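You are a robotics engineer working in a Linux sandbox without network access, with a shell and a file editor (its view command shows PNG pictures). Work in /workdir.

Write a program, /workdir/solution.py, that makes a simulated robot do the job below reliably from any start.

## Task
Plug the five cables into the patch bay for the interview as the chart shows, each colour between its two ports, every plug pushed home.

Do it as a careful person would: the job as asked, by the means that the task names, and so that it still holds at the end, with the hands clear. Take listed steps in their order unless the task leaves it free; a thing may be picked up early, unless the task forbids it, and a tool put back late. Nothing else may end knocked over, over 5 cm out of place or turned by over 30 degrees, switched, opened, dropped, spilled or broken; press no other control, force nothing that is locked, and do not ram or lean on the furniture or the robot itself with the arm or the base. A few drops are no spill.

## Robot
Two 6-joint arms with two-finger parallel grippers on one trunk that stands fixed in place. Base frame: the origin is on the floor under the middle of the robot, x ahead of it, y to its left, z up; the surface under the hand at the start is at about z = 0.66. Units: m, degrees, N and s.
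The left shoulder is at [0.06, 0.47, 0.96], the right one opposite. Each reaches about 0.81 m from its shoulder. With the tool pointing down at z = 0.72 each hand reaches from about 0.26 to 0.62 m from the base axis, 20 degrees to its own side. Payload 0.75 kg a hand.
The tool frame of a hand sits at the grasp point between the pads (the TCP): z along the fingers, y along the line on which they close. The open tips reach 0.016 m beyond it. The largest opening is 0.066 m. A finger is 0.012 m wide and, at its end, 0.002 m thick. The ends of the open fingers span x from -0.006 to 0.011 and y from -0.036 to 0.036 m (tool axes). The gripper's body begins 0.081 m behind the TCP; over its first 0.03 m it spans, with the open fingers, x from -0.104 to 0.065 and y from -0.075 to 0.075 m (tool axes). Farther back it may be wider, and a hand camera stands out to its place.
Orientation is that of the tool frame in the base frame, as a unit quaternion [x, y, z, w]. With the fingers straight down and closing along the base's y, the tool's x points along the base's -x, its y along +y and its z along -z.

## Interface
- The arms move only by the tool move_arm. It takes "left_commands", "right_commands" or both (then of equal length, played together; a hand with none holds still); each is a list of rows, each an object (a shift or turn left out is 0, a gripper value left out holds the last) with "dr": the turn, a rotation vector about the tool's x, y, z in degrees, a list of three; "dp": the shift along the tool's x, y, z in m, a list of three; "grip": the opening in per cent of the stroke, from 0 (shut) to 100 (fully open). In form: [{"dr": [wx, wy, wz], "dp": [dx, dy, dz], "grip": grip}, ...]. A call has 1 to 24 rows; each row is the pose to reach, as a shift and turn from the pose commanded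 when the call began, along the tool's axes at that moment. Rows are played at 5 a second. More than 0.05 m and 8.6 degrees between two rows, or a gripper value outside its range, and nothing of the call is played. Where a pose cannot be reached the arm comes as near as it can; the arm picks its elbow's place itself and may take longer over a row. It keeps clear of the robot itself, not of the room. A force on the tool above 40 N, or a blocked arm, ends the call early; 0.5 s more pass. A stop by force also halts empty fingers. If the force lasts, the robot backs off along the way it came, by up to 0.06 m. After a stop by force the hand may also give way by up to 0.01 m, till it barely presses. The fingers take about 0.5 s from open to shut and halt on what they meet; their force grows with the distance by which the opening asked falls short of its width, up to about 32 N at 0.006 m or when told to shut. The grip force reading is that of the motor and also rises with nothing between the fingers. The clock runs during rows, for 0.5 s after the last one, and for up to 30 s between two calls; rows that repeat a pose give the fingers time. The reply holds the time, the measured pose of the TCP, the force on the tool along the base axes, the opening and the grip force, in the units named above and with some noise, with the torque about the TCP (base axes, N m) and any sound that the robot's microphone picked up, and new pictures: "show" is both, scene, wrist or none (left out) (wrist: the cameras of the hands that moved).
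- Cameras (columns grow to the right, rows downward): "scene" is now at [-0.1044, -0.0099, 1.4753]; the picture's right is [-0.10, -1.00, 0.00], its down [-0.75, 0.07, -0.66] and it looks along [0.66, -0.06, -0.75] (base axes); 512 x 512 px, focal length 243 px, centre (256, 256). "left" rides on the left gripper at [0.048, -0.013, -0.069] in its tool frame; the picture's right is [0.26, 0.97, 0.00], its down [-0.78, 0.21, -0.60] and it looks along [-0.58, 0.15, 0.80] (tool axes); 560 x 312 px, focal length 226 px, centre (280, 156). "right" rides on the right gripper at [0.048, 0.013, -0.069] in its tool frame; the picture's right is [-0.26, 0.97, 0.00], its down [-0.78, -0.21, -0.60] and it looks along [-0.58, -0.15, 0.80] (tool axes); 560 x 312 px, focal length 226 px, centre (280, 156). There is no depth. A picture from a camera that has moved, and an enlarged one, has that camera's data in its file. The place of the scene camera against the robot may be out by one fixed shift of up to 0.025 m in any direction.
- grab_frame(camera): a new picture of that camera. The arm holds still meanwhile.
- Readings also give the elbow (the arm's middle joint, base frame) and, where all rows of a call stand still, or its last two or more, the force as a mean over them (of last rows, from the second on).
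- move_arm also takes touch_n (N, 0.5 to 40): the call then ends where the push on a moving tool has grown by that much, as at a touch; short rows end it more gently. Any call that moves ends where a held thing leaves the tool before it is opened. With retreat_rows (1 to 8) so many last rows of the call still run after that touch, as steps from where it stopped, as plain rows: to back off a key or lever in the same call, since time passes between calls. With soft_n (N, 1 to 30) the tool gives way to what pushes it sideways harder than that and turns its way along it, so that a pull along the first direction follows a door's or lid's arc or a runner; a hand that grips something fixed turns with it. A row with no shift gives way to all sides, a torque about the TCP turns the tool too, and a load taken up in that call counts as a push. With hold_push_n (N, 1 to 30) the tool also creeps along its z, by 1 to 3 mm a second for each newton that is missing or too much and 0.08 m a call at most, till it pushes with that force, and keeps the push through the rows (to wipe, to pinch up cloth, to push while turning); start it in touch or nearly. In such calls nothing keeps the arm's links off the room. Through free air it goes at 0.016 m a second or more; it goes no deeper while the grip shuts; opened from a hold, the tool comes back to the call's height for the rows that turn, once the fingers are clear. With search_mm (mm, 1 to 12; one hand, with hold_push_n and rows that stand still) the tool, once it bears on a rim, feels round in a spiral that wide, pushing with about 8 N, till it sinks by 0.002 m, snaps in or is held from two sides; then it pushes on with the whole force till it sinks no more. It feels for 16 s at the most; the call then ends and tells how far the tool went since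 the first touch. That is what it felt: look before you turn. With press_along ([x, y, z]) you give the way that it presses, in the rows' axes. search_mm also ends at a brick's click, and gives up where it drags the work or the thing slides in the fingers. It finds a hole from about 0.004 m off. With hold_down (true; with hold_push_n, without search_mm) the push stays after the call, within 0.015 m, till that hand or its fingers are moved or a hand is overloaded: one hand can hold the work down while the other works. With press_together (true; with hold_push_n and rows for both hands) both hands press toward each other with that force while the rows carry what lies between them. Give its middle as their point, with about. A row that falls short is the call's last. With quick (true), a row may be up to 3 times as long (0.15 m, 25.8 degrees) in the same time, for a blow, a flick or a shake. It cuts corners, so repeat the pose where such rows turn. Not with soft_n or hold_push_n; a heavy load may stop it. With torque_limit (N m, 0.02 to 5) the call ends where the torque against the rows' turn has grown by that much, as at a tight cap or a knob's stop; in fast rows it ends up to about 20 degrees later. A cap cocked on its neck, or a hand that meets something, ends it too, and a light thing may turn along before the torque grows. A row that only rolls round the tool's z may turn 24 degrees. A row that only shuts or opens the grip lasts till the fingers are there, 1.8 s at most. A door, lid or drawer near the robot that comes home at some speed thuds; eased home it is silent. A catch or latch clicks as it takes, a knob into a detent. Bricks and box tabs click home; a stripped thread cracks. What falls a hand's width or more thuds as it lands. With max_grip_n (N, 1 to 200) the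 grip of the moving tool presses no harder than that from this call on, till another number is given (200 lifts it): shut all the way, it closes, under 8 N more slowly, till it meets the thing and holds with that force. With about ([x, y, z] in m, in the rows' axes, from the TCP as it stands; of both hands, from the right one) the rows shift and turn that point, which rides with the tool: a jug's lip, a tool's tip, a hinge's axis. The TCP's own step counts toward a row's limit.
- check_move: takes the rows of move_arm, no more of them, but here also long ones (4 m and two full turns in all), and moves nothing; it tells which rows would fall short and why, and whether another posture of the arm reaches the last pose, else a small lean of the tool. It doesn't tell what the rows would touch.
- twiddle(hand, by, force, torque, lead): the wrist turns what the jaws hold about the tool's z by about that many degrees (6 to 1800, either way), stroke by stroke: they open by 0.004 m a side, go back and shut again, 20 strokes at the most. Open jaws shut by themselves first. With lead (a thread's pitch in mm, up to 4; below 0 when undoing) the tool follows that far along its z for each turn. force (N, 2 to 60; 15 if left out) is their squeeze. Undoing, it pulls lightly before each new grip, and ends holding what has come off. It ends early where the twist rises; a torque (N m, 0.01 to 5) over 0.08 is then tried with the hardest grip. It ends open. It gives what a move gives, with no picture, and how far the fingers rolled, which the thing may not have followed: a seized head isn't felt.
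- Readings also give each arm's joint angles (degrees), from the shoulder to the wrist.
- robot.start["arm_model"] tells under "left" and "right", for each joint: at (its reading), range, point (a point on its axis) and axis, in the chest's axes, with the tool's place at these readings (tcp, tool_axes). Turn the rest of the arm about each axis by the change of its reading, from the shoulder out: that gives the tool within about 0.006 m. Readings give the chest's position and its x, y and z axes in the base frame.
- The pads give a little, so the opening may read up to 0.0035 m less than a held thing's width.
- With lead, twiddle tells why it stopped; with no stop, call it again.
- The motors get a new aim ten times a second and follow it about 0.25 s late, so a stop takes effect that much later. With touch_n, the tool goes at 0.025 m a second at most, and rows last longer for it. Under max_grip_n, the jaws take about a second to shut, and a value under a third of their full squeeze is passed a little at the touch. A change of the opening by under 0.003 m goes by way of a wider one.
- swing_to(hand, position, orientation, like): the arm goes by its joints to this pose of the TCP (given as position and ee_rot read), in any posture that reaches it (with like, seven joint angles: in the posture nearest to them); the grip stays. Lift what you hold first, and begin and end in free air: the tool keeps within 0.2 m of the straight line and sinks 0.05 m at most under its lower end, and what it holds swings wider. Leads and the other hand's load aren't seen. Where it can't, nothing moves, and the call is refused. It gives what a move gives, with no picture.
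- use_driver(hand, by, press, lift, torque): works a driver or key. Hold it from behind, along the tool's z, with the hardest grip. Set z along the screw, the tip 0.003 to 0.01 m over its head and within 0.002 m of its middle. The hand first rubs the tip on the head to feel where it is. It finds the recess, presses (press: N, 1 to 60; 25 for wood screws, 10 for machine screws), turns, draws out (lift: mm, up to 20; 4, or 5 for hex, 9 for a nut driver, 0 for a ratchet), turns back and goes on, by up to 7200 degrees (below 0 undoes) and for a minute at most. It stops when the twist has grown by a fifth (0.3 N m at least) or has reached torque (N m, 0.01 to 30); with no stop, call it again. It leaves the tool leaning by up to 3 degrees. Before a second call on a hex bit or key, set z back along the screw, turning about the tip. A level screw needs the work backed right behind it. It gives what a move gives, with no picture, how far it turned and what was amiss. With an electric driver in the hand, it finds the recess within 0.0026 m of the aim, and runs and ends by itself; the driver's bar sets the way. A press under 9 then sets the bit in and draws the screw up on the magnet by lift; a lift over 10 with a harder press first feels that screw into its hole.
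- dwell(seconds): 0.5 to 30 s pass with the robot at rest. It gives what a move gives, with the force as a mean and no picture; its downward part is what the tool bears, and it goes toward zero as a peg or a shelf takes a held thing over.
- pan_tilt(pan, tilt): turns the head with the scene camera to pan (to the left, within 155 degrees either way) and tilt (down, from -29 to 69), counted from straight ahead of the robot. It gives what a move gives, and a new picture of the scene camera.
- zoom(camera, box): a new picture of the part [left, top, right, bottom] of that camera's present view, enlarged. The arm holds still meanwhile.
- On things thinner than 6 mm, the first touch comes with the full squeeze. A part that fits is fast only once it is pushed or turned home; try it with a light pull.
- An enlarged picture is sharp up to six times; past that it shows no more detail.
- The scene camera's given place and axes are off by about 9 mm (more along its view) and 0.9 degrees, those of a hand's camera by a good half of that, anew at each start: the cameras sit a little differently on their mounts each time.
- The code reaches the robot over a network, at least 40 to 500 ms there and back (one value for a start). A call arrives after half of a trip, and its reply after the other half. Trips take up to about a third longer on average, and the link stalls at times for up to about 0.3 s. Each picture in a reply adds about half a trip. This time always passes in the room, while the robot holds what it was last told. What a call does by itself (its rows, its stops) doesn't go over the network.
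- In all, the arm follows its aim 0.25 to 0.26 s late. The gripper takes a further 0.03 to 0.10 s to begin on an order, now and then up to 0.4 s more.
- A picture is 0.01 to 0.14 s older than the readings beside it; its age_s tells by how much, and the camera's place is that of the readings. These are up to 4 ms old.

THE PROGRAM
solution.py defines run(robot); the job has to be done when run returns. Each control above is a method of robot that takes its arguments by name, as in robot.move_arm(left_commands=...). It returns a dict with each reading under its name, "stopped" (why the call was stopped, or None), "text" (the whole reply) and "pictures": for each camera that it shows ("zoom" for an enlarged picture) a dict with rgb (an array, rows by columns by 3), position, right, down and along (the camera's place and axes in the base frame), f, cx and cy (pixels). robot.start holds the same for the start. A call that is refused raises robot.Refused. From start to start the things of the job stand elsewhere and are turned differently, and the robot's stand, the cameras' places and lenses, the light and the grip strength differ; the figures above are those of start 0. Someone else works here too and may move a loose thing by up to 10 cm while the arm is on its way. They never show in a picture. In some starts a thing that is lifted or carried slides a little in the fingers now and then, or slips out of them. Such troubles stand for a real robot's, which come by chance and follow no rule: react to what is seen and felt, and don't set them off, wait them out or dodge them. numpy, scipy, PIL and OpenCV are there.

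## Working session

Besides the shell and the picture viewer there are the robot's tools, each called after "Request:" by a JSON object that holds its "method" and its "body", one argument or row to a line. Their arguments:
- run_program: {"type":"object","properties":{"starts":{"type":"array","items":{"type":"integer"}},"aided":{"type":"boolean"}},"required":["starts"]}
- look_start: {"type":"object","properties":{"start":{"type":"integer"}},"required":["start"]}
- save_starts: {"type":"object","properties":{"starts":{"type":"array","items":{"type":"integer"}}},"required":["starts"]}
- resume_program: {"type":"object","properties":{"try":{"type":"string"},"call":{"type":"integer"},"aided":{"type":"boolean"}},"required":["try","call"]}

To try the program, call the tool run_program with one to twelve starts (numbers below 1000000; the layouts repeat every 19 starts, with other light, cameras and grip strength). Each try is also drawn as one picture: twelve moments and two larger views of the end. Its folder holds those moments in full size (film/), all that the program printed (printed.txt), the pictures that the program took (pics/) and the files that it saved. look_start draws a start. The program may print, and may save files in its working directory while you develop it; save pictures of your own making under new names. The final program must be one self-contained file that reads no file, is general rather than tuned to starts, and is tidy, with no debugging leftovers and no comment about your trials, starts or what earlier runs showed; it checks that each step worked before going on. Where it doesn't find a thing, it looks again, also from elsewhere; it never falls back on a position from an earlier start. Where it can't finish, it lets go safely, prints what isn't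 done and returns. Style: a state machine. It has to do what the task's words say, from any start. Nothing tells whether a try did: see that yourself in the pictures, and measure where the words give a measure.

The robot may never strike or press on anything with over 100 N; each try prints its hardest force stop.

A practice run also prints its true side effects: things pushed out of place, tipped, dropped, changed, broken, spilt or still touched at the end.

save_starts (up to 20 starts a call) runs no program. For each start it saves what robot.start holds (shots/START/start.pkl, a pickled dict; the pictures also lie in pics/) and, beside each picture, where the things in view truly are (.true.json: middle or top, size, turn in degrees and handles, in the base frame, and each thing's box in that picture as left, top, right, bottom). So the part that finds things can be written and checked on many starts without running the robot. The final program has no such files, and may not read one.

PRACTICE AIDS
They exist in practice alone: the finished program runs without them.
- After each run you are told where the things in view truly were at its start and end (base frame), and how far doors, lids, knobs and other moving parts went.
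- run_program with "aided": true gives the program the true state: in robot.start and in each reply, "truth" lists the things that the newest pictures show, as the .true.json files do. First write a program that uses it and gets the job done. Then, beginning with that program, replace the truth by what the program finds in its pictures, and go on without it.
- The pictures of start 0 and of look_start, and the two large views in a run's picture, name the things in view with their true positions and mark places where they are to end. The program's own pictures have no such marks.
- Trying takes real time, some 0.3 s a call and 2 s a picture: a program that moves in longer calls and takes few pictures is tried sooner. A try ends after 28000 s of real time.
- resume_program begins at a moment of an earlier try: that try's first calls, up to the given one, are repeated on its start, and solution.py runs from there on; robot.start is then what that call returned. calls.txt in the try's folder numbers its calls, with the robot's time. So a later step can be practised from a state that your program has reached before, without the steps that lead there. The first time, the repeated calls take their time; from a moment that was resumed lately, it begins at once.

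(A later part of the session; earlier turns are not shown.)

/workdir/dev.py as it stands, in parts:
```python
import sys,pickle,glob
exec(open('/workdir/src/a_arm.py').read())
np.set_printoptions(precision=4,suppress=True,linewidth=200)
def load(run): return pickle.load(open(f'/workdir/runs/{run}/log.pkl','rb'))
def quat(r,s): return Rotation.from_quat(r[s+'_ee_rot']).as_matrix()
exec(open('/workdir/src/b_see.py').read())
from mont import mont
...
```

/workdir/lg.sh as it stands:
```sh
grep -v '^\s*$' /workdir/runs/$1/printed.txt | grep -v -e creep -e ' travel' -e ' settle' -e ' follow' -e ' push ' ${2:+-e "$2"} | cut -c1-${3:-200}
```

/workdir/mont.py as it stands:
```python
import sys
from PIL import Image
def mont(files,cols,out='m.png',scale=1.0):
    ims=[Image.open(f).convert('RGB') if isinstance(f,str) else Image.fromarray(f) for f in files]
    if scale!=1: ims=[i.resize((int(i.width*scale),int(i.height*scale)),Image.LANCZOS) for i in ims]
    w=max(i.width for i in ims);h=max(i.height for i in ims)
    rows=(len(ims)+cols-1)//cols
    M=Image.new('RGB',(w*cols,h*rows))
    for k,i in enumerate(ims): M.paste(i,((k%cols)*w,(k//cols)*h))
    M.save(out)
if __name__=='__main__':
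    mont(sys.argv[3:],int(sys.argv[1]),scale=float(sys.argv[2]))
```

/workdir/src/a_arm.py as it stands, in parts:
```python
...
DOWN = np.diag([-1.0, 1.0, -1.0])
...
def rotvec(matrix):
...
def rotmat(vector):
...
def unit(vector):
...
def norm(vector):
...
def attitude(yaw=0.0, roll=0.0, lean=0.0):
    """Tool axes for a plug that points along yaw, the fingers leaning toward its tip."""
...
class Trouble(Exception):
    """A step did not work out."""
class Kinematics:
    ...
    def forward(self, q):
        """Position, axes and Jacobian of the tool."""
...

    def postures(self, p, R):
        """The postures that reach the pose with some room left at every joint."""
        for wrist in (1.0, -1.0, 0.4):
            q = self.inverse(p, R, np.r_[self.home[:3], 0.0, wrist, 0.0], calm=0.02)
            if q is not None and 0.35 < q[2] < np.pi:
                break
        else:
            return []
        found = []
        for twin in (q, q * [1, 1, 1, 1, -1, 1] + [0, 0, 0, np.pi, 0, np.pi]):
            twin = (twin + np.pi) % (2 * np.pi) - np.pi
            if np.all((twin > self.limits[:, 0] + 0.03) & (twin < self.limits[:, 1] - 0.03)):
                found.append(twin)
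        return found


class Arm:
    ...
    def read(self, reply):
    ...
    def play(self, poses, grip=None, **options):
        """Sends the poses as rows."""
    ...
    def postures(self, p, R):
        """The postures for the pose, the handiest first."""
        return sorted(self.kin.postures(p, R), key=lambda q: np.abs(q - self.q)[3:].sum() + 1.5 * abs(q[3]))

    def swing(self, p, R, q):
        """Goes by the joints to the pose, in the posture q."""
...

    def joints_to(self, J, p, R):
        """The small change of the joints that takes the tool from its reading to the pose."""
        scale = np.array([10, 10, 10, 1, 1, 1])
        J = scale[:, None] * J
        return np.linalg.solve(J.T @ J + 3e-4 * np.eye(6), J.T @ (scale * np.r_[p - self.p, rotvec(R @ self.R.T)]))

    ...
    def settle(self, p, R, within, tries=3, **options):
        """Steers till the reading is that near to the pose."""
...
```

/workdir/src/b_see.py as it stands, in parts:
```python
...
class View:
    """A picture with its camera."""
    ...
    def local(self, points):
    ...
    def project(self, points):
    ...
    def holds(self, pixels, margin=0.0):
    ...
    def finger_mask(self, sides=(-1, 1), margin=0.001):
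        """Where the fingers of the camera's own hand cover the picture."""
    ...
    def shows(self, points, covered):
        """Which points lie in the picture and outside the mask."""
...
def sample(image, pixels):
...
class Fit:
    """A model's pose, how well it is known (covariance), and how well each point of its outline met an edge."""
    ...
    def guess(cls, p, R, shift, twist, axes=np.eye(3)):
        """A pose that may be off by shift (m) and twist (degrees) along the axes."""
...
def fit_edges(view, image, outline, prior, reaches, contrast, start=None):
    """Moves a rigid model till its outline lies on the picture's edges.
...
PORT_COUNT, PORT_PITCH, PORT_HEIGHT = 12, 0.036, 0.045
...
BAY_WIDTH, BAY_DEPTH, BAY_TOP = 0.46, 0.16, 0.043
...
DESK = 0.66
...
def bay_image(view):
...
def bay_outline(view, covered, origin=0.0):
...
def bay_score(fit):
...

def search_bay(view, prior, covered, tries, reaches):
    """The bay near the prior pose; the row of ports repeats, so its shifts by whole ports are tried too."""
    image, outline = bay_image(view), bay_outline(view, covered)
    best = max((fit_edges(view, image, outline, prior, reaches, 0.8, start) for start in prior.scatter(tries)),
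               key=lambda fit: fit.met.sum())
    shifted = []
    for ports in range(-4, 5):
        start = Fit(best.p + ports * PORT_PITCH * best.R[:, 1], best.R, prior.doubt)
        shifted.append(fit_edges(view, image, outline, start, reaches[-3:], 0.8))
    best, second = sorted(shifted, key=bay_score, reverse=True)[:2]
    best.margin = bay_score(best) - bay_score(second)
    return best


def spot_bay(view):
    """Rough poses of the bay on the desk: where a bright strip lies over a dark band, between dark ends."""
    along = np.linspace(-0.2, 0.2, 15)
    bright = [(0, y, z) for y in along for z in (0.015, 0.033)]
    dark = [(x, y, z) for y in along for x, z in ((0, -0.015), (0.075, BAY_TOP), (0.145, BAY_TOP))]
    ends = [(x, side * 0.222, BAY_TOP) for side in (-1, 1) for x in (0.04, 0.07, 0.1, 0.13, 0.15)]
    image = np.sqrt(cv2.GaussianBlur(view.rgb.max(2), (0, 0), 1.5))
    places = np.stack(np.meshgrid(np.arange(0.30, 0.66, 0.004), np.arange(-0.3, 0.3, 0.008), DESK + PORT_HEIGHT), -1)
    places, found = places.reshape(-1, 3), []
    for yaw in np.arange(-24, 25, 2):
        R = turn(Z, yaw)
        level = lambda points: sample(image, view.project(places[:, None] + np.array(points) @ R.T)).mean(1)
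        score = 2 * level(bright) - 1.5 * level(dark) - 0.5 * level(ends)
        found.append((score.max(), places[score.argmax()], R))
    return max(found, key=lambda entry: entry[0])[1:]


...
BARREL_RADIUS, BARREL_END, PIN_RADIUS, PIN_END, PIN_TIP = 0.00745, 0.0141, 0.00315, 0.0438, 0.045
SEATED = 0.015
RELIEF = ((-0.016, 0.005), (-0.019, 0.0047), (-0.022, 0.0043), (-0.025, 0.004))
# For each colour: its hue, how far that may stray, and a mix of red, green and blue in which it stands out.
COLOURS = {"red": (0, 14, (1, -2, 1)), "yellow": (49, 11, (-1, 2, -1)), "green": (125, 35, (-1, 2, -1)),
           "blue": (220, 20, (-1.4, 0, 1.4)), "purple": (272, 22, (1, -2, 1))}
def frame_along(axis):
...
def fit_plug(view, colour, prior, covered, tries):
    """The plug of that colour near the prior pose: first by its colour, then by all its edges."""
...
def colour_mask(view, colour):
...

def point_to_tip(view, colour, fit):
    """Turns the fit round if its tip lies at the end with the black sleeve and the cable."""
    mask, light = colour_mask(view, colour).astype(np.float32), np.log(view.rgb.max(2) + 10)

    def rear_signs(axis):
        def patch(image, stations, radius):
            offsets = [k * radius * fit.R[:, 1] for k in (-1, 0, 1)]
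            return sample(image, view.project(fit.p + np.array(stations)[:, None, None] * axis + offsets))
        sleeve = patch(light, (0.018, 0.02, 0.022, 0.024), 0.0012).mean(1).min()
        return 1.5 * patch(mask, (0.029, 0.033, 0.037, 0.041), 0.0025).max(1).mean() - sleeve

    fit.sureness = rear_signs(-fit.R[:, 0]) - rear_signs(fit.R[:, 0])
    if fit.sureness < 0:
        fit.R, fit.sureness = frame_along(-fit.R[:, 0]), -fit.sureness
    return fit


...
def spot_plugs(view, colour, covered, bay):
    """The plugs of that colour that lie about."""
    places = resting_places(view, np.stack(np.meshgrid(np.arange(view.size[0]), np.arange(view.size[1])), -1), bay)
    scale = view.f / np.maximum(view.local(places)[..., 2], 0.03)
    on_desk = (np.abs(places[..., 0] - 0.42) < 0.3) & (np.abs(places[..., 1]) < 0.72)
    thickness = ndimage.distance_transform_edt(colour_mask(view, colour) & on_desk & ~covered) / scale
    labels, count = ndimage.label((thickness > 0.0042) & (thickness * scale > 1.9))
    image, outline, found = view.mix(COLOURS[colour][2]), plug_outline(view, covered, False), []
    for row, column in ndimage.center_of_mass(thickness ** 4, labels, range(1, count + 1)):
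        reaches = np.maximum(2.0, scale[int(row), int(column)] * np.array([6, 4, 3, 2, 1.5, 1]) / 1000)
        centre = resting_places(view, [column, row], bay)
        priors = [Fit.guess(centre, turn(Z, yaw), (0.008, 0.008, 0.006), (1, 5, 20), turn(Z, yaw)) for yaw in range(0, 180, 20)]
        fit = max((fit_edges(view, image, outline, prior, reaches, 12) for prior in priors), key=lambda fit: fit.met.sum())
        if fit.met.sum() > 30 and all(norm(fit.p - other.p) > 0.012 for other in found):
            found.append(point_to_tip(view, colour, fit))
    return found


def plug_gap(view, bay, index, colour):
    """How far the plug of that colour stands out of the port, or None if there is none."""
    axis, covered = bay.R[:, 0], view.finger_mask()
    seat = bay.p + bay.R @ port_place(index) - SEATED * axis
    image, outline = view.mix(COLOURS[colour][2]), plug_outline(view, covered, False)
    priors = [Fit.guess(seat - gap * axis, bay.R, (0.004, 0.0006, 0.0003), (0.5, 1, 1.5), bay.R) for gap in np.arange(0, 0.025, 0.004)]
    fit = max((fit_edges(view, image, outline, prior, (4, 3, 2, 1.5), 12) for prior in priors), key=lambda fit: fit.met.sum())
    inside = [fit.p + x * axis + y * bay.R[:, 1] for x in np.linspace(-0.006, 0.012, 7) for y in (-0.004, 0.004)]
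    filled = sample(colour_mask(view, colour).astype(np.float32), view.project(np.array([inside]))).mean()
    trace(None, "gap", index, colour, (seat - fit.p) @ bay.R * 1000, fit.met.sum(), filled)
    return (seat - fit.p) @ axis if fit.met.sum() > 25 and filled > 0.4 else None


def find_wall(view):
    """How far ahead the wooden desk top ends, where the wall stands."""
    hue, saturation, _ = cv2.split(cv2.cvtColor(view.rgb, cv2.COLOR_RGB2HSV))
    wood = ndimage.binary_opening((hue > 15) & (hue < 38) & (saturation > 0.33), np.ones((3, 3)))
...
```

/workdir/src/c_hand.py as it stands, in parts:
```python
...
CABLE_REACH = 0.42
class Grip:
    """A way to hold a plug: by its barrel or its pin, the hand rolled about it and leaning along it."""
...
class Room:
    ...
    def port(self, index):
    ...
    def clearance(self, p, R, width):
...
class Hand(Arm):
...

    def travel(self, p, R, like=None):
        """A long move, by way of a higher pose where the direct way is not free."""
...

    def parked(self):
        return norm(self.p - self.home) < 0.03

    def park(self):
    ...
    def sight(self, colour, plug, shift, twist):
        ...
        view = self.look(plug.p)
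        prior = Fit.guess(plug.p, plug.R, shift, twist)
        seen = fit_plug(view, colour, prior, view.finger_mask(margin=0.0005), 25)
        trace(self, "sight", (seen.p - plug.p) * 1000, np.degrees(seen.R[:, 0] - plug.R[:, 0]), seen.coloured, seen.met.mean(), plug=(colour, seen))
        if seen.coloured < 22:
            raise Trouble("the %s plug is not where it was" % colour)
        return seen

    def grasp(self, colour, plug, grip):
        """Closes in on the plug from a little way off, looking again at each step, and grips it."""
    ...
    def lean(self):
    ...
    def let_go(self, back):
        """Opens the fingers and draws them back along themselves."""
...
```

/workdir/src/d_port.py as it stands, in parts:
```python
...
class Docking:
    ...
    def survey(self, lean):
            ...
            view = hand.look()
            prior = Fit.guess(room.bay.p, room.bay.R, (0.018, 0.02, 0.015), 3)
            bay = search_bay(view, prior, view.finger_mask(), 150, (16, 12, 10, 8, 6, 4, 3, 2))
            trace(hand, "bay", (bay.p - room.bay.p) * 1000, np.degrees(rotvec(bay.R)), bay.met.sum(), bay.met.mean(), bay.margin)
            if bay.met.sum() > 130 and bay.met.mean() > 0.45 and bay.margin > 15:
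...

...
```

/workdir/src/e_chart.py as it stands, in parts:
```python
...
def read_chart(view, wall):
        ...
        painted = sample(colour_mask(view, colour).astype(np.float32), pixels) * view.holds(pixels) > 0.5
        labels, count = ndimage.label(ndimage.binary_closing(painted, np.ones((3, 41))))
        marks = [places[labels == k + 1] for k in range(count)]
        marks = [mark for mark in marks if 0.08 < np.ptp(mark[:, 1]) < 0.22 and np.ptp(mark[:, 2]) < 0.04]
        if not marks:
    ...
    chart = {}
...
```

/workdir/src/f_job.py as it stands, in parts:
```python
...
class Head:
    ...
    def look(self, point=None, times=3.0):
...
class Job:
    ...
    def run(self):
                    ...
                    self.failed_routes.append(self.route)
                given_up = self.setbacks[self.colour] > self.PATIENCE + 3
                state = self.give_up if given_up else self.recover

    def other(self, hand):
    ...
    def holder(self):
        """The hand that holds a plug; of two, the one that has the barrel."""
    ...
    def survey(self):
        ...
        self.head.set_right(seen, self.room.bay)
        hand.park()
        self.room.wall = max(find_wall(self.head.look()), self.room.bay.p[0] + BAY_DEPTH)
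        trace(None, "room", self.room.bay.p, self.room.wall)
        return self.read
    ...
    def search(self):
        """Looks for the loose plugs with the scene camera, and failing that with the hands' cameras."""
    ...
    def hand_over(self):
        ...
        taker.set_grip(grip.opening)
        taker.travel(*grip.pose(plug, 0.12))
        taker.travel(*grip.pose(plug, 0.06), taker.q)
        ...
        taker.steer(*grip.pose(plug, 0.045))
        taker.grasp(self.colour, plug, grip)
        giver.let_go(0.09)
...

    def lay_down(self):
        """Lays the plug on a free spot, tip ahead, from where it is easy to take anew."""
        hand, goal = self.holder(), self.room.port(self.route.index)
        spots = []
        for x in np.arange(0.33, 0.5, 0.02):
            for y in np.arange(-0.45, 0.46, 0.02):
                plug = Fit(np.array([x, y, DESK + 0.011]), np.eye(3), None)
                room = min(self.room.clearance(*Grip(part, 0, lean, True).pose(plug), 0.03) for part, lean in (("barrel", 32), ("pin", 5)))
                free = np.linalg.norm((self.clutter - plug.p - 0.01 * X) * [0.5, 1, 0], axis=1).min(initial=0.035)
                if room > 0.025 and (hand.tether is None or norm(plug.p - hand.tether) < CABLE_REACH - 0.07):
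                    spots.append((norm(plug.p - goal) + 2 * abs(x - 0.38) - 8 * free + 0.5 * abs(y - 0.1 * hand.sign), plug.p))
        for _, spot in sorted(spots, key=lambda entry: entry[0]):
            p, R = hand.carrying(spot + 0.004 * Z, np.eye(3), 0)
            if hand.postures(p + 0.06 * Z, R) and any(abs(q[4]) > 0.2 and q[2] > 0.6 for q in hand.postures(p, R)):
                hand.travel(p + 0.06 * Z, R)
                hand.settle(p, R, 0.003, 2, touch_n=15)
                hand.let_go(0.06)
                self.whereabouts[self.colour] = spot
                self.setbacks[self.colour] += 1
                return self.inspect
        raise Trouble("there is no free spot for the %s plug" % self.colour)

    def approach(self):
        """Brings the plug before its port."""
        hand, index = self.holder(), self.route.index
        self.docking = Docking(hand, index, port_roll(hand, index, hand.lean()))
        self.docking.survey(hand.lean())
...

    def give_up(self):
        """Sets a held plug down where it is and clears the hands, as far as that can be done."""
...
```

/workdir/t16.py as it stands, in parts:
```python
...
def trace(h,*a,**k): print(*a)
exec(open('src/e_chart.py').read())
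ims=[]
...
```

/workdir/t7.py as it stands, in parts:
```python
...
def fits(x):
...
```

```bash
cd /workdir && sh lg.sh 016_start0 'sight\|=== \|scene bay\| gap ' 180 | tail -100
```

```text
235 #181 r held [-1.6 0.2 9.3] 31.6 [-0.063 0.203 -0.100] 1 44.28 0.9315 | true-seen [0.7 1.5 0.3]
239 #184 r held [-1.6 0.1 9.3] 31.48 [-0.077 0.114 -0.125] 1 47.51 0.8956 | true-seen [0.6 1.4 0.1]
239 #184 r lined [-4.1 -0.3 -0.2] [-0.017 0.074] True | true mid [-4.0 0.0 0.0] yaw 10 tilt 1 bay [0.565 -0.110 0.704]
267 #199 r pushed 31 True | true mid [30.0 0.0 0.0] yaw -14 tilt 0 bay [0.565 -0.110 0.704]
274 #206 l route blue 6 pin 0 5 right 9.301 [0.466 0.256 0.668] [0.440 0.898 -0.021] [25.8 42.8 92.7 -5.4 44.3 93.5]
281 #209 l spot [[-0.2 7.4 -2.0]] 1.015
291 #218 l gripped 0.005 [-3.3 3.4 14.5]
293 #220 l held [34.0 0.3 7.3] 5 [0.050 0.877 0.471] 1 64.05 0.9098 | true-seen [-1.1 -2.3 0.9]
293 #220 l refused 
293 #220 l refused 
293 #220 l refused 
293 #220 l refused 
296 #221 l refused 
297 #222 l refused 
299 #223 l refused 
299 #223 l refused 
301 #224 l refused 
302 #225 l refused 
305 #227 l refused 
306 #228 l refused 
Setback in hand_over: the left arm finds no free way
306 #229 l held [34.1 0.2 10.1] 5.473 [-0.2 0.5 -2.7] 1 60.81 0.898 | true-seen [-1.2 -3.0 1.5]
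306 #229 l refused 
306 #229 l refused 
306 #229 l refused 
306 #229 l refused 
309 #230 l refused 
314 #233 l held [34.8 -0.7 9.8] 2.756 [-0.1 -0.4 -1.8] 1 49.62 0.8247 | true-seen [5.9 4.5 1.3]
333 #248 r gripped 0.0134 [-1.8 -4.9 0.1]
340 #253 r held [-3.2 0.4 10.2] 32 [-0.567 0.528 -0.931] 3 35.86 0.904 | true-seen [-1.7 0.9 -2.9]
343 #255 r bay [-2.3 2.7 -1.8] [2.0 1.5 -1.0] 462.9 0.815 81.24
343 #256 r held [-1.8 -0.7 6.8] 30.91 [0.150 -0.276 0.253] 3 34.95 0.7606 | true-seen [3.3 0.9 -0.4]
349 #261 r held [-3.3 0.2 9.4] 31.2 [-0.111 0.439 -0.192] 1 49.44 0.9395 | true-seen [1.9 3.4 -0.0]
352 #264 r held [-2.4 0.2 9.0] 30.98 [0.096 -0.218 0.164] 1 48.92 0.9187 | true-seen [2.0 2.3 0.4]
352 #264 r lined [-6.7 -0.6 -0.1] [-0.533 -0.073] True | true mid [-6.0 0.0 0.0] yaw 1 tilt 1 bay [0.565 -0.110 0.704]
375 #279 r pushed 30.04 True | true mid [30.0 0.0 0.0] yaw 0 tilt 1 bay [0.565 -0.110 0.704]
382 #286 l route red 5 pin 0 5 right 10.56 [0.504 0.357 0.668] [0.992 0.126 0.003] [13.6 44.0 90.3 -2.0 40.8 22.3]
392 #289 l spot [[1.8 3.9 3.0] [-1.4 44.9 2.8]] 1.054
401 #298 l gripped 0.005 [-0.8 1.1 7.5]
404 #300 l held [34.6 0.3 5.9] 5 [0.5 1.1 4.1] 1 53.1 0.8332 | true-seen [-4.3 0.4 -0.3]
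404 #300 l refused 
408 #302 l held [34.7 -0.2 6.4] 9.169 [-0.142 -0.235 -0.901] 1 52.9 0.8419 | true-seen [6.1 6.1 1.2]
423 #315 r gripped 0.0132 [-1.5 -1.5 0.0]
431 #320 r held [-0.4 1.0 10.4] 32 [-0.382 0.615 -0.626] 3 29.1 0.899 | true-seen [-2.3 0.4 -2.8]
433 #322 r bay [-3.1 3.1 -3.4] [2.0 1.7 -0.8] 485.6 0.787 74.79
433 #323 r held [0.6 0.1 6.7] 31.27 [0.519 -0.768 0.845] 3 32.63 0.6892 | true-seen [4.1 -0.2 -0.3]
439 #328 r held [-1.2 0.5 10.2] 32.26 [-0.374 0.448 -0.602] 1 45.56 0.8609 | true-seen [1.4 2.5 -0.2]
444 #332 r held [-0.7 -0.0 9.5] 31.55 [-0.004 -0.049 -0.006] 1 47.15 0.8721 | true-seen [1.7 2.4 -0.5]
444 #332 r lined [-5.2 -0.9 -0.3] [-0.243 -0.124] True | true mid [-4.0 0.0 -1.0] yaw 5 tilt 1 bay [0.565 -0.110 0.704]
467 #346 r pushed 29.09 True | true mid [29.0 0.0 -1.0] yaw 28 tilt 1 bay [0.565 -0.110 0.704]
474 #353 l route red 7 pin 0 5 right 9.852 [0.425 0.244 0.667] [0.377 0.926 -0.030] [29.3 38.9 101.6 -5.0 39.8 101.0]
482 #356 l spot [[-0.9 6.4 0.2]] 0.7999
491 #365 l gripped 0.005 [-2.0 2.3 10.8]
494 #367 l held [33.3 0.6 6.8] 5 [0.4 0.6 3.7] 1 63.14 0.8682 | true-seen [-0.6 -1.8 1.0]
494 #367 l refused 
494 #367 l refused 
494 #367 l refused 
494 #367 l refused 
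496 #368 l refused 
498 #369 l refused 
499 #370 l refused 
499 #370 l refused 
501 #371 l refused 
502 #372 l refused 
505 #374 l refused 
507 #375 l refused 
Setback in hand_over: the left arm finds no free way
507 #376 l held [33.6 1.0 6.3] 8.715 [-0.080 -0.256 -0.529] 1 65.27 0.8788 | true-seen [-1.1 -3.0 0.7]
507 #376 l refused 
507 #376 l refused 
507 #376 l refused 
507 #376 l refused 
510 #377 l refused 
510 #377 l refused 
Setback in hand_over: the left arm finds no free way
510 #378 l held [32.1 -0.4 8.8] 8.18 [-0.2 0.5 -1.3] 1 60.65 0.8955 | true-seen [-5.6 1.7 -1.9]
510 #378 l refused 
510 #378 l refused 
510 #378 l refused 
510 #378 l refused 
513 #379 l refused 
513 #379 l refused 
515 #380 l refused 
515 #380 l refused 
516 #381 l refused 
516 #381 l refused 
519 #383 l refused 
519 #383 l refused 
Setback in hand_over: the left arm finds no free way
Setback in lay_down: there is no free spot for the red plug
Setback in lay_down: there is no free spot for the red plug
Setback in lay_down: there is no free spot for the red plug
Setback in lay_down: there is no free spot for the red plug
Setback in lay_down: there is no free spot for the red plug
Setback in lay_down: there is no free spot for the red plug
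Setback in lay_down: there is no free spot for the red plug
Setback in lay_down: there is no free spot for the red plug
Setback in lay_down: there is no free spot for the red plug
Setback in lay_down: there is no free spot for the red plug
Not done: the green plug at MUSIC, the purple plug at MIX, the red plug at TRACK 2, the green plug at TRACK 3, the purple plug at PHONES
```

```bash
cd /workdir && cat >> dev.py <<'EOF'
def entry(L,n): return [e for e in L if e.get('n')==n][0]
def pic(L,n): return list(entry(L,n)['r']['pictures'].values())[0]
def rgb(L,n): return np.asarray(pic(L,n)['rgb'])[...,:3].astype(np.uint8)
def sheet(ims,name='m.png',width=1600,h=390):
    ims=[cv2.resize(i,(int(i.shape[1]*h/i.shape[0]),h),interpolation=cv2.INTER_AREA if i.shape[0]>h else cv2.INTER_CUBIC) for i in ims]
    rows=[[]]
    for i in ims:
        if sum(x.shape[1] for x in rows[-1])+i.shape[1]>width: rows.append([])
        rows[-1].append(i)
    w=max(sum(x.shape[1] for x in r) for r in rows)
    cv2.imwrite(name,np.vstack([np.pad(np.hstack(r),((0,0),(0,w-sum(x.shape[1] for x in r)),(0,0))) for r in rows])[:,:,::-1])
def hview(L,n,side):
    """the hand view as the program had it"""
    import re
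    m=[e['trace'] for e in L if 'trace' in e and ' %s mount '%side[0] in e['trace']][-1]
    off=np.array([float(x) for x in re.search(r'\[(.*?)\]',m).group(1).split()])/1000
    r=[e['r'] for e in L if 'n' in e and e['n']<=n and side+'_position' in e['r'] and side+'_commands' in e['args'] or e.get('args',{}).get('hand')==side and e['n']<=n][-1]
    p=np.array(r[side+'_position']); R=quat(r,side)
    return View(pic(L,n),R@off,(p,R,r[side+'_grip_width']))
EOF
cat > show.py <<'EOF'
from dev import *
L=load(sys.argv[1]); sheet([rgb(L,int(n)) for n in sys.argv[2:]])
EOF
python show.py 016_start9 66 69 102 106 33
```

```text
(no output)
```

View /workdir/m.png

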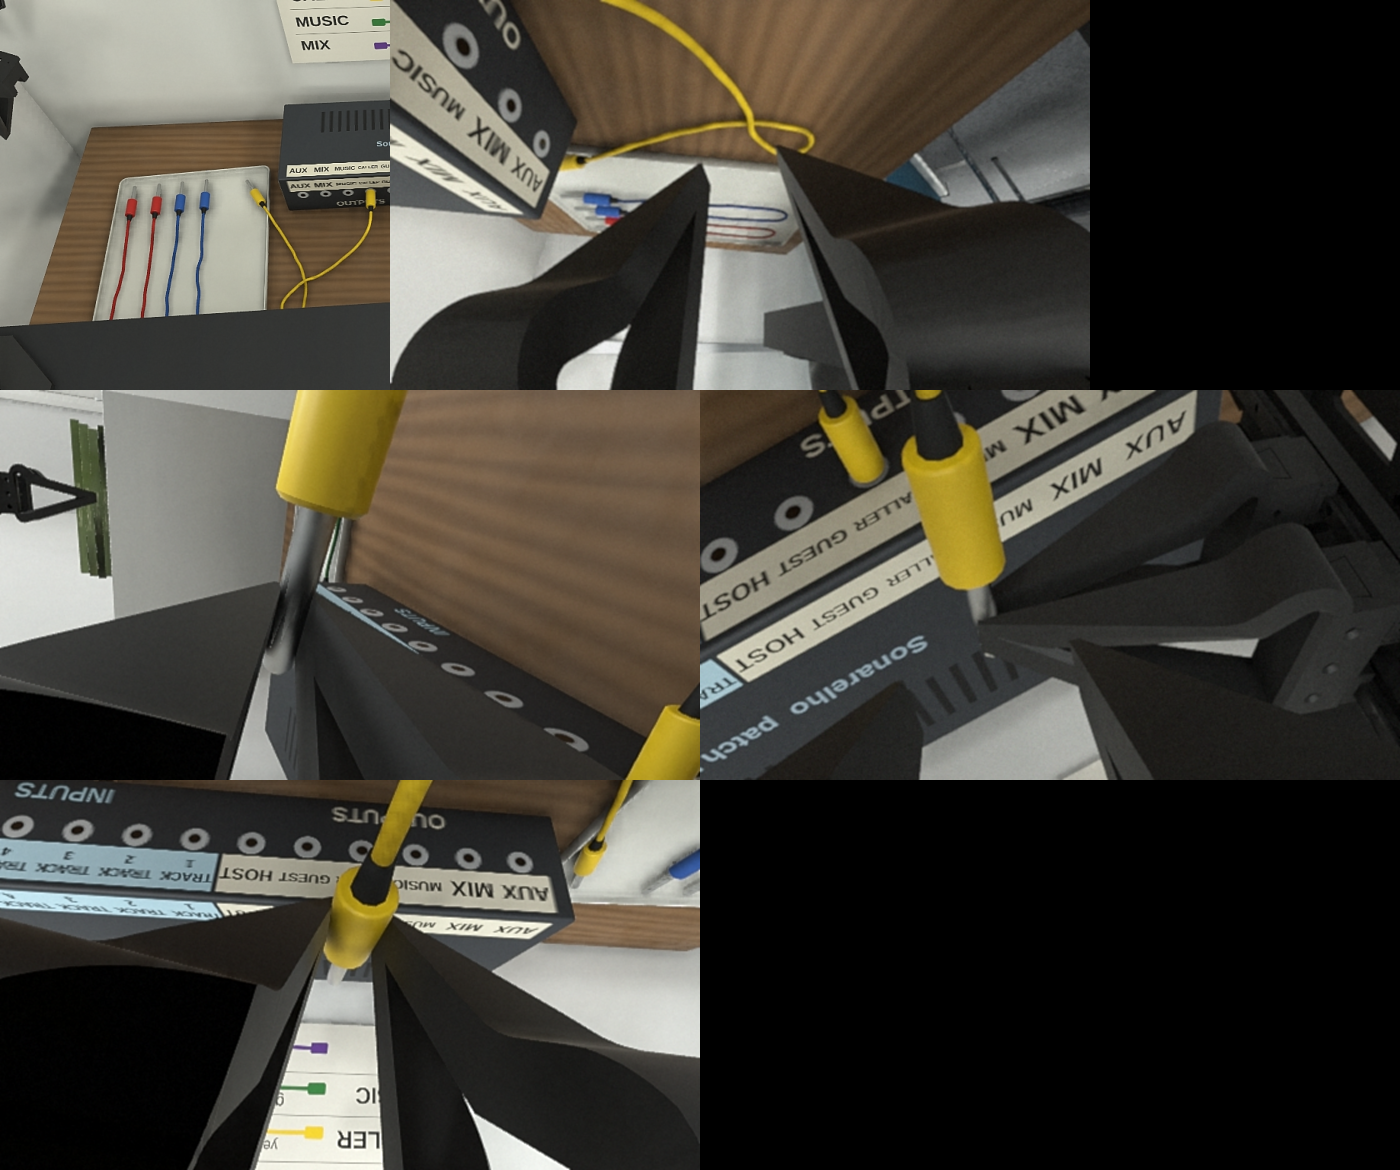

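```bash
cd /workdir && python - <<'EOF'
s=open('src/b_see.py').read()
a=s.index("def search_bay("); b=s.index("def spot_bay(")
s=s[:a]+'''def likely_bays(view, prior, covered, pivot, count):
    """Those of many poses like the prior that put the label strips on bright pixels and the case on dark ones."""
    along = np.linspace(-0.2, 0.2, 21)
    bands = ((0, 0.013, 1), (0, 0.035, 1), (0.012, BAY_TOP, 1), (0, -0.014, -1), (0, -0.024, -1), (0.045, BAY_TOP, -1))
    points = np.array([(x, y, z) for x, z, _ in bands for y in along]) - pivot
    signs = np.repeat([sign for _, _, sign in bands], len(along))
    light = bay_image(view)
    light = np.clip((light - (light[~covered].min() + light.max()) / 2) / (0.15 * np.ptp(light)), -1, 1) * ~covered
    steps = np.random.default_rng(0).multivariate_normal(np.zeros(6), prior.doubt, 8000)
    axes = rotmat(steps[:, 3:]) @ prior.R
    pixels = view.project(prior.p + steps[:, None, :3] + points @ axes.transpose(0, 2, 1))
    scores = (sample(cv2.GaussianBlur(light, (0, 0), 2.5), pixels) * view.holds(pixels)) @ signs
    return [prior] + [Fit(prior.p + steps[k, :3], axes[k], prior.doubt) for k in np.argsort(-scores)[:count]]


def search_bay(view, prior, covered, tries, reaches, pivot=np.zeros(3)):
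    """The bay near the prior, which gives the place of the pivot, a point of the bay's frame.

    The row of ports repeats, so shifts by whole ports are tried too; margin tells how much better the best one fits.
    """
    image, outline = bay_image(view), bay_outline(view, covered, pivot)
    best = max((fit_edges(view, image, outline, prior, reaches, 0.8, start)
                for start in likely_bays(view, prior, covered, pivot, tries)), key=lambda fit: fit.met.sum())
    shifted = []
    for ports in range(-4, 5):
        start = Fit(best.p + ports * PORT_PITCH * best.R[:, 1], best.R, prior.doubt)
        shifted.append(fit_edges(view, image, outline, start, reaches[-3:], 0.8))
    best, second = sorted(shifted, key=bay_score, reverse=True)[:2]
    best.p, best.margin = best.p - best.R @ pivot, bay_score(best) - bay_score(second)
    return best


'''+s[b:]
s=s.replace('''def point_to_tip(''','''def barrel_fill(view, painted, fit, covered):
    """The share of the barrel's picture that has the plug's colour."""
    axis = fit.R[:, 0]
    across = unit(np.cross(axis, fit.p - view.origin))
    points = np.array([fit.p + x * axis + y * across for x in np.linspace(-0.009, 0.012, 8) for y in np.linspace(-0.0052, 0.0052, 5)])
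    points = points[view.shows(points, covered)]
    return sample(painted.astype(np.float32), view.project(points[None])).mean() if len(points) > 12 else 0.0


def point_to_tip(''')
s=s.replace('''    thickness = ndimage.distance_transform_edt(colour_mask(view, colour) & on_desk & ~covered) / scale
''','''    painted = colour_mask(view, colour)
    thickness = ndimage.distance_transform_edt(painted & on_desk & ~covered) / scale
''')
s=s.replace('''        if fit.met.sum() > 30 and all(norm(fit.p - other.p) > 0.012 for other in found):
''','''        fit.fill = barrel_fill(view, painted, fit, covered)
        if fit.met.sum() > 30 and fit.fill > FILL and all(norm(fit.p - other.p) > 0.012 for other in found):
''')
s=s.replace('''def plug_gap(''','''def spot_offered(view, colour, guess, covered):
    """The plug that the other hand holds out some way from the guess, or None; its width tells how far it is."""
    painted = colour_mask(view, colour)
    thickness = ndimage.distance_transform_edt(painted & ~covered)
    labels, count = ndimage.label(thickness > 0.6 * view.f * BARREL_RADIUS / view.local(guess.p)[2])
    found = []
    for label in range(1, count + 1):
        ray = view.ray(ndimage.center_of_mass(thickness ** 4, labels, label)[::-1])
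        distance = view.f * BARREL_RADIUS / thickness[labels == label].max() / (ray @ view.axes[:, 2])
        prior = Fit.guess(view.origin + distance * ray, guess.R, (0.08 * distance, 0.003, 0.003), 8, frame_along(ray))
        fit = fit_plug(view, colour, prior, covered, 30)
        trace(None, "offered", (fit.p - guess.p) * 1000, np.degrees(fit.R[:, 0] - guess.R[:, 0]), fit.coloured, barrel_fill(view, painted, fit, covered))
        if fit.coloured > 30 and barrel_fill(view, painted, fit, covered) > FILL and norm(fit.p - guess.p) < 0.07:
            found.append(fit)
    return min(found, key=lambda fit: norm(fit.p - guess.p), default=None)


def plug_gap(''')
a=s.index("    inside = [fit.p + x * axis"); b=s.index("def find_wall")
s=s[:a]+'''    fill = barrel_fill(view, colour_mask(view, colour), fit, covered)
    trace(None, "gap", index, colour, (seat - fit.p) @ bay.R * 1000, fit.met.sum(), fill)
    return (seat - fit.p) @ axis if fit.met.sum() > 25 and fill > 0.5 else None


'''+s[b:]
s=s.replace("SEATED = 0.015\n","SEATED, FILL = 0.015, 0.72\n")
open('src/b_see.py','w').write(s)
EOF
cat > t17.py <<'EOF'
from dev import *
import re,time
import dev
def trace(h,*a,**k): print('   ',*a)
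dev.trace=trace
def nums(s): return [np.array([float(x) for x in m.split()]) for m in re.findall(r'\[([^\[\]]*)\]',s)]
for run in sys.argv[1:]:
    L=load(run); tr=[e['trace'] for e in L if 'trace' in e]
    bp=nums([t for t in tr if ' room ' in t][0])[0]
    for t in tr:
        w=t.split()
        if w[3]=='bay' and int(w[1][1:])>12:
            n=int(w[1][1:]); v=hview(L,n,'left' if w[2]=='l' else 'right'); t0=time.time()
            piv=v.hand[0]-bp
            b=search_bay(v,Fit.guess(v.hand[0],np.eye(3),0.016,4.5),v.finger_mask(),30,(16,12,10,8,6,4,3,2),piv)
            print(run,t[:90],'|| new',((b.p-bp)*1000).round(),np.degrees(rotvec(b.R)).round(1),round(b.met.sum()),round(b.met.mean(),2),round(b.margin),'%.1fs'%(time.time()-t0))
EOF
python t17.py 016_start9 016_start0 013_start9
cat > t18.py <<'EOF'
from dev import *
import dev
def trace(h,*a,**k): print('   ',*a)
dev.trace=trace
L=load('016_start9')
for n in (106,118,130):
    v=hview(L,n,'right'); p,R,_=v.hand
    g=Fit(p+R[:,2]*0.069,np.eye(3),None); print(n,spot_offered(v,'yellow',g,v.finger_mask()) is not None)
dev.FILL=0.0
bay=Fit(np.array([0.443,-0.064,0.707]),np.eye(3),None)
v=View(pic(L,66),[0,-0.04,0.01])
for c in COLOURS: print(c,[(f.p.round(3),round(f.fill,2),round(f.met.sum())) for f in spot_plugs(v,c,v.finger_mask(),bay)])
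v=hview(L,69,'right'); print([(f.p.round(3),round(f.fill,2),round(f.met.sum())) for f in spot_plugs(v,'yellow',v.finger_mask(),bay)])
fills=[]
for run in ('011_start1','011_start3','011_start7','011_start9','011_start14','011_start18','012_start4','012_start12'):
    L=load(run); row=[]
    for e in L:
        if e.get('tag') in ('left','right') and 'pic' in e:
            v=View(list(e['pic']['pictures'].values())[0])
            for c in COLOURS: row+=['%s%.2f'%(c[0],f.fill) for f in spot_plugs(v,c,v.finger_mask(),Fit(np.array([2.,0,0.7]),np.eye(3),None))]
    print(run,' '.join(row))
EOF
python t18.py
```

```text
016_start9 36 #33 l bay [28.4 -128.9 5.2] [-3.2 3.9 5.6] 52.8 0.1906 37.28 || new [ 6. 16. -3.] [-5.4  3.3  9. ] 450 0.87 79 0.6s
016_start9 38 #35 l bay [9.0 11.8 1.4] [-5.6 3.2 9.0] 341.6 0.8213 54.11 || new [10. 11.  1.] [-5.6  3.2  9. ] 343 0.83 56 0.5s
016_start0 42 #34 l bay [3.0 -5.3 6.9] [0.8 -1.9 -2.1] 330 0.8684 47.99 || new [ 3. -5.  7.] [ 0.8 -1.9 -2.1] 332 0.87 48 0.6s
016_start0 134 #101 r bay [-0.5 1.6 2.6] [2.0 1.2 -1.2] 353.7 0.8283 51.68 || new [-0.  2.  3.] [ 2.   1.3 -1.2] 353 0.83 51 0.6s
016_start0 222 #169 r bay [-3.7 3.9 -5.2] [2.0 2.1 -0.6] 561.1 0.8606 134.6 || new [-4.  4. -5.] [ 2.   2.  -0.6] 561 0.86 134 0.7s
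016_start0 228 #174 r bay [-3.7 3.2 -5.1] [1.9 2.0 -0.7] 558.7 0.8608 132.9 || new [-4.  3. -5.] [ 1.9  2.  -0.7] 559 0.86 133 0.7s
016_start0 343 #255 r bay [-2.3 2.7 -1.8] [2.0 1.5 -1.0] 462.9 0.815 81.24 || new [-2.  3. -2.] [ 2.   1.5 -1. ] 462 0.81 80 0.6s
016_start0 433 #322 r bay [-3.1 3.1 -3.4] [2.0 1.7 -0.8] 485.6 0.787 74.79 || new [-3.  3. -3.] [ 2.   1.7 -0.8] 486 0.79 76 0.6s
013_start9 35 #33 l bay [15.2 -127.6 6.2] [-4.3 -0.2 2.1] 40.41 0.1537 25.15 || new [ 6. 16. -3.] [-5.5  3.2  9. ] 453 0.87 76 0.5s
013_start9 37 #35 l bay [12.9 12.8 3.7] [-5.6 3.0 9.2] 307 0.7975 55.4 || new [13. 13.  4.] [-5.6  3.   9.2] 306 0.8 55 0.4s
    offered [  46.972   -11.0176 -125.3722] [ -1.4766  -2.8965 -12.5951] 73.53784550050753 1.0
    offered [-11.9267  -0.3131  -7.1956] [ -2.2972 -11.7032  10.9997] 69.5023225676053 1.0
106 True
    offered [  48.9667  -10.6419 -116.5941] [ -1.0129  -3.0981 -10.2685] 78.37215556119563 1.0
    offered [  48.9135  -10.6442 -116.5143] [ -1.0213  -3.1021 -10.3132] 78.39686336266382 1.0
    offered [-15.2965   0.6527  -3.695 ] [-0.66   -7.3645  4.5784] 64.55237179076843 1.0
118 True
    offered [  49.9584  -10.2513 -120.3056] [ -1.1918  -3.1666 -11.1857] 72.86459559180386 1.0
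    offered [  49.881   -10.2538 -120.2006] [ -1.1938  -3.1424 -11.2026] 72.88135750931224 1.0
    offered [-13.9517  -1.5797  -2.6614] [-0.7089 -7.7268  4.5862] 68.35108536502213 1.0
130 True
red [(array([0.47 , 0.388, 0.669]), np.float32(1.0), 81), (array([0.468, 0.429, 0.668]), np.float32(1.0), 80)]
yellow [(array([0.477, 0.221, 0.667]), np.float32(1.0), 76), (array([0.455, 0.03 , 0.674]), np.float32(1.0), 77), (array([0.417, 0.037, 0.67 ]), np.float32(0.4), 34), (array([0.32 , 0.122, 0.673]), np.float32(0.52), 39)]
green []
blue [(array([0.474, 0.309, 0.668]), np.float32(1.0), 81), (array([0.472, 0.35 , 0.668]), np.float32(1.0), 80)]
purple []
[(array([0.312, 0.125, 0.673]), np.float32(0.43), 38), (array([0.284, 0.162, 0.672]), np.float32(0.44), 36), (array([0.409, 0.185, 0.669]), np.float32(0.41), 32)]
011_start1 r1.00 r1.00 y1.00 y1.00 b1.00 b1.00 g0.99 g1.00 p1.00 p1.00
011_start3 r1.00 r1.00 y1.00 y1.00 b1.00 b1.00 g1.00 g1.00 p1.00 p1.00
011_start7 r1.00 r1.00 y1.00 y1.00 b1.00 b1.00 g1.00 g0.99 p1.00 p1.00
011_start9 r1.00 r1.00 y1.00 y1.00 b1.00 b1.00 g1.00 g1.00 p1.00 p1.00
011_start14 r1.00 r1.00 y1.00 y1.00 b1.00 b1.00 g1.00 g1.00 p1.00 p1.00
011_start18 r1.00 r1.00 y1.00 y1.00 b1.00 b1.00 g0.99 g1.00 p1.00 p1.00
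012_start4 r1.00 r1.00 y1.00 y1.00 b1.00 b1.00 g1.00 g1.00 p1.00 p1.00
012_start12 r1.00 r1.00 y1.00 y1.00 b1.00 b1.00 g1.00 g1.00 p1.00 p1.00
```

```bash
cd /workdir && python - <<'EOF'
s=open('src/a_arm.py').read()
s=s.replace('''        return sorted(self.kin.postures(p, R), key=lambda q: np.abs(q - self.q)[3:].sum() + 1.5 * abs(q[3]))
''','''        cost = lambda q: np.abs(q - self.q)[3:].sum() + 1.5 * abs(q[3]) + flip_cost * (q[4] * self.q[4] < 0)
        return sorted(self.kin.postures(p, R), key=cost)
''').replace("def postures(self, p, R):\n        \"\"\"The postures for the pose, the handiest","def postures(self, p, R, flip_cost=0.0):\n        \"\"\"The postures for the pose, the handiest")
s=s.replace('''    def joints_to(self''','''    def can_glide(self, q):
        """Whether the wrist stays bent all the way to that posture."""
        return q[4] * self.q[4] > 0 and min(abs(q[4]), abs(self.q[4])) > np.radians(11)

    def glide(self, p, R, q):
        """Goes to the pose in rows along which all joints turn evenly."""
        poses = [self.kin.forward(between)[:2] for between in np.linspace(self.q, q, 21)]
        length = max(max(norm(b[0] - a[0]) / 0.028, np.degrees(norm(rotvec(b[1] @ a[1].T))) / 6) for a, b in zip(poses, poses[1:]))
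        count = int(np.ceil(max(20 * length, np.degrees(np.abs(q - self.q).max()) / 8, 2)))
        self.learnt[:] = 0
        return self.play([self.kin.forward(between)[:2] for between in np.linspace(self.q, q, count + 1)[1:-1]] + [(p, R)])

    def joints_to(self''')
open('src/a_arm.py','w').write(s)

s=open('src/c_hand.py').read()
a=s.index("    def travel("); b=s.index("    def parked(")
s=s[:a]+'''    def move(self, p, R, q):
        """One leg of a long move; tells whether the arm set out. A plug is carried in rows, whose way is known."""
        try:
            whole = self.glide(p, R, q) if self.holds() and self.can_glide(q) else self.swing(p, R, q)
        except self.robot.Refused:
            trace(self, "refused", np.degrees(self.q), np.degrees(q))
            if not self.can_glide(q):
                return False
            whole = self.glide(p, R, q)
        if not whole:
            raise Trouble("the %s arm was stopped on its way" % self.side)
        return True

    def travel(self, p, R, like=None):
        """A long move, by way of a higher pose where the direct way is not free."""
        ends = self.postures(p, R, 3.0 * self.holds())
        if like is not None:
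            ends = sorted(ends, key=lambda q: norm(q - like))[:1]
        lift = np.array([-0.04, 0, 0.08])
        here, there = (self.p + lift, self.R), (p + lift, R)
        middle = (self.p + p) / 2 * [0, 1, 0] + [0.38, 0, 0.87], attitude(0, 0, 10)
        detours = [[], [there], [here], [middle], [here, there], [here, middle, there]]
        for detour in detours if self.holds() else detours + [[(self.home, DOWN)]]:
            for end in ends:
                postures = [min(self.kin.postures(*pose), key=lambda q: norm(q - (self.q if pose is here else end)), default=None)
                            for pose in detour] + [end]
                if any(q is None for q in postures) or not all(map(self.free_way, [self.q] + postures, postures)):
                    continue
                trace(self, "travel", len(detour), p, np.degrees(end))
                if all(self.move(*pose, q) for pose, q in zip(detour + [(p, R)], postures)):
                    return
        raise Trouble("the %s arm finds no free way" % self.side)

'''+s[b:]
s=s.replace('''        prior = Fit.guess(plug.p, plug.R, shift, twist)
        seen = fit_plug(view, colour, prior, view.finger_mask(margin=0.0005), 25)
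        trace(self, "sight", (seen.p - plug.p) * 1000, np.degrees(seen.R[:, 0] - plug.R[:, 0]), seen.coloured, seen.met.mean(), plug=(colour, seen))
        if seen.coloured < 22:
            raise Trouble("the %s plug is not where it was" % colour)
        return seen
''','''        covered, painted = view.finger_mask(margin=0.0005), colour_mask(view, colour)
        for spread, tries in ((1, 25), (2, 80)):
            seen = fit_plug(view, colour, Fit.guess(plug.p, plug.R, spread * shift, spread * twist), covered, tries)
            trace(self, "sight", (seen.p - plug.p) * 1000, np.degrees(seen.R[:, 0] - plug.R[:, 0]), seen.coloured, seen.met.mean(), barrel_fill(view, painted, seen, covered), plug=(colour, seen))
            if seen.coloured > 22 and seen.met.mean() > 0.4 and barrel_fill(view, painted, seen, covered) > FILL:
                return seen
        raise Trouble("the %s plug is not where it was" % colour)
''')
open('src/c_hand.py','w').write(s)

s=open('src/d_port.py').read()
s=s.replace('''            prior = Fit.guess(room.bay.p, room.bay.R, (0.018, 0.02, 0.015), 3)
            bay = search_bay(view, prior, view.finger_mask(), 150, (16, 12, 10, 8, 6, 4, 3, 2))
''','''            prior, pivot = Fit.guess(hand.p, self.ways, 0.016, 4.5), (hand.p - room.bay.p) @ self.ways
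            bay = search_bay(view, prior, view.finger_mask(), 50, (16, 12, 10, 8, 6, 4, 3, 2), pivot)
''')
open('src/d_port.py','w').write(s)

s=open('src/e_chart.py').read()
s=s.replace('''        labels, count = ndimage.label(ndimage.binary_closing(painted, np.ones((3, 41))))
        marks = [places[labels == k + 1] for k in range(count)]
''','''        labels, count = ndimage.label(ndimage.maximum_filter(painted, (9, 131)))
        marks = [places[painted & (labels == k + 1)] for k in range(count)]
''')
open('src/e_chart.py','w').write(s)

s=open('src/f_job.py').read()
s=s.replace('''                given_up = self.setbacks[self.colour] > self.PATIENCE + 3
                state = self.give_up if given_up else self.recover
''','''                state = self.recover if self.retries < 6 else self.abandon
''')
a=s.index("        taker.travel(*grip.pose(plug, 0.12))"); b=s.index("        taker.grasp(")
s=s[:a]+'''        taker.travel(*grip.pose(plug, 0.11))
        view = taker.look(plug.p, 1.6)
        plug = spot_offered(view, self.colour, plug, view.finger_mask())
        if plug is None:
            raise Trouble("the %s hand does not see the plug that is held out" % taker.side)
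        taker.travel(*grip.pose(plug, 0.05), taker.q)
'''+s[b:]
a=s.index("    def lay_down("); b=s.index("    def approach(")
s=s[:a]+'''    def lay_down(self):
        """Lays the plug on a free spot, tip ahead, from where it is easy to take anew."""
        hand, goal = self.holder(), self.room.port(self.route.index)
        R = attitude(0, 0, np.clip(hand.lean(), -15, 38))
        lift = 0.004 + 0.04 * abs((R @ hand.axis)[2])

        def cost(spot):
            room = self.room.clearance(*Grip("pin", 0, 5, True).pose(Fit(spot + 0.02 * X, np.eye(3), None)), 0.04)
            free = np.linalg.norm((self.clutter - spot - 0.01 * X) * [0.5, 1, 0], axis=1).min(initial=0.035)
            strain = 0 if hand.tether is None else max(0, norm(spot - hand.tether) - CABLE_REACH + 0.08)
            return (norm(spot - goal) + 2 * abs(spot[0] - 0.38) + 0.5 * abs(spot[1] - 0.1 * hand.sign)
                    - 8 * free + 100 * max(0, 0.018 - room) + 20 * strain)

        spots = [np.array([x, y, DESK + 0.011]) for x in np.arange(0.33, 0.5, 0.02) for y in np.arange(-0.44, 0.45, 0.02)]
        for spot in sorted(spots, key=cost):
            p = spot + lift * Z - R @ hand.centre
            if any(abs(q[4]) > 0.2 and q[2] > 0.6 for q in hand.postures(p, R)):
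                hand.travel(p + 0.06 * Z, R)
                hand.settle(p, R, 0.003, 2, touch_n=15)
                hand.let_go(0.06)
                self.whereabouts[self.colour] = spot
                self.setbacks[self.colour] += 1
                return self.inspect
        raise Trouble("there is no spot to lay the %s plug on" % self.colour)

'''+s[b:]
s=s.replace("    def give_up(self):","    def abandon(self):")
s=s.replace('''                    hand.park()
        return self.finish
''','''                    hand.park()
        return self.finish if self.retries > 8 else self.inspect if self.chart else self.survey
''')
open('src/f_job.py','w').write(s)
EOF
python t16.py | cut -c1-200; sh build.sh
```

```text
chart [0.2114 0.3137 0.2939 0.3046 0.2924] [1.6815 1.7724 1.5495 1.8091 1.0276] [5 3 2 4 1]
chart [0.3551 0.3499 0.3528 0.3078 0.297 ] [0.0958 0.2679 0.149  0.1769 2.001 ] [1 3 2 0 4]
{5: 'red', 3: 'yellow', 2: 'green', 4: 'blue', 1: 'purple', 7: 'red', 9: 'yellow', 8: 'green', 6: 'blue', 10: 'purple'} 1.1350667476654053
chart [0.1827 0.3248 0.2873 0.2209 0.306 ] [1.7189 1.7581 1.4371 1.8081 0.9154] [5 3 2 4 1]
chart [0.305  0.3516 0.354  0.3282 0.3136] [0.1351 0.2165 0.192  0.1534 1.902 ] [1 3 2 0 4]
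{5: 'red', 3: 'yellow', 2: 'green', 4: 'blue', 1: 'purple', 7: 'red', 9: 'yellow', 8: 'green', 6: 'blue', 10: 'purple'} 1.1141912937164307
```

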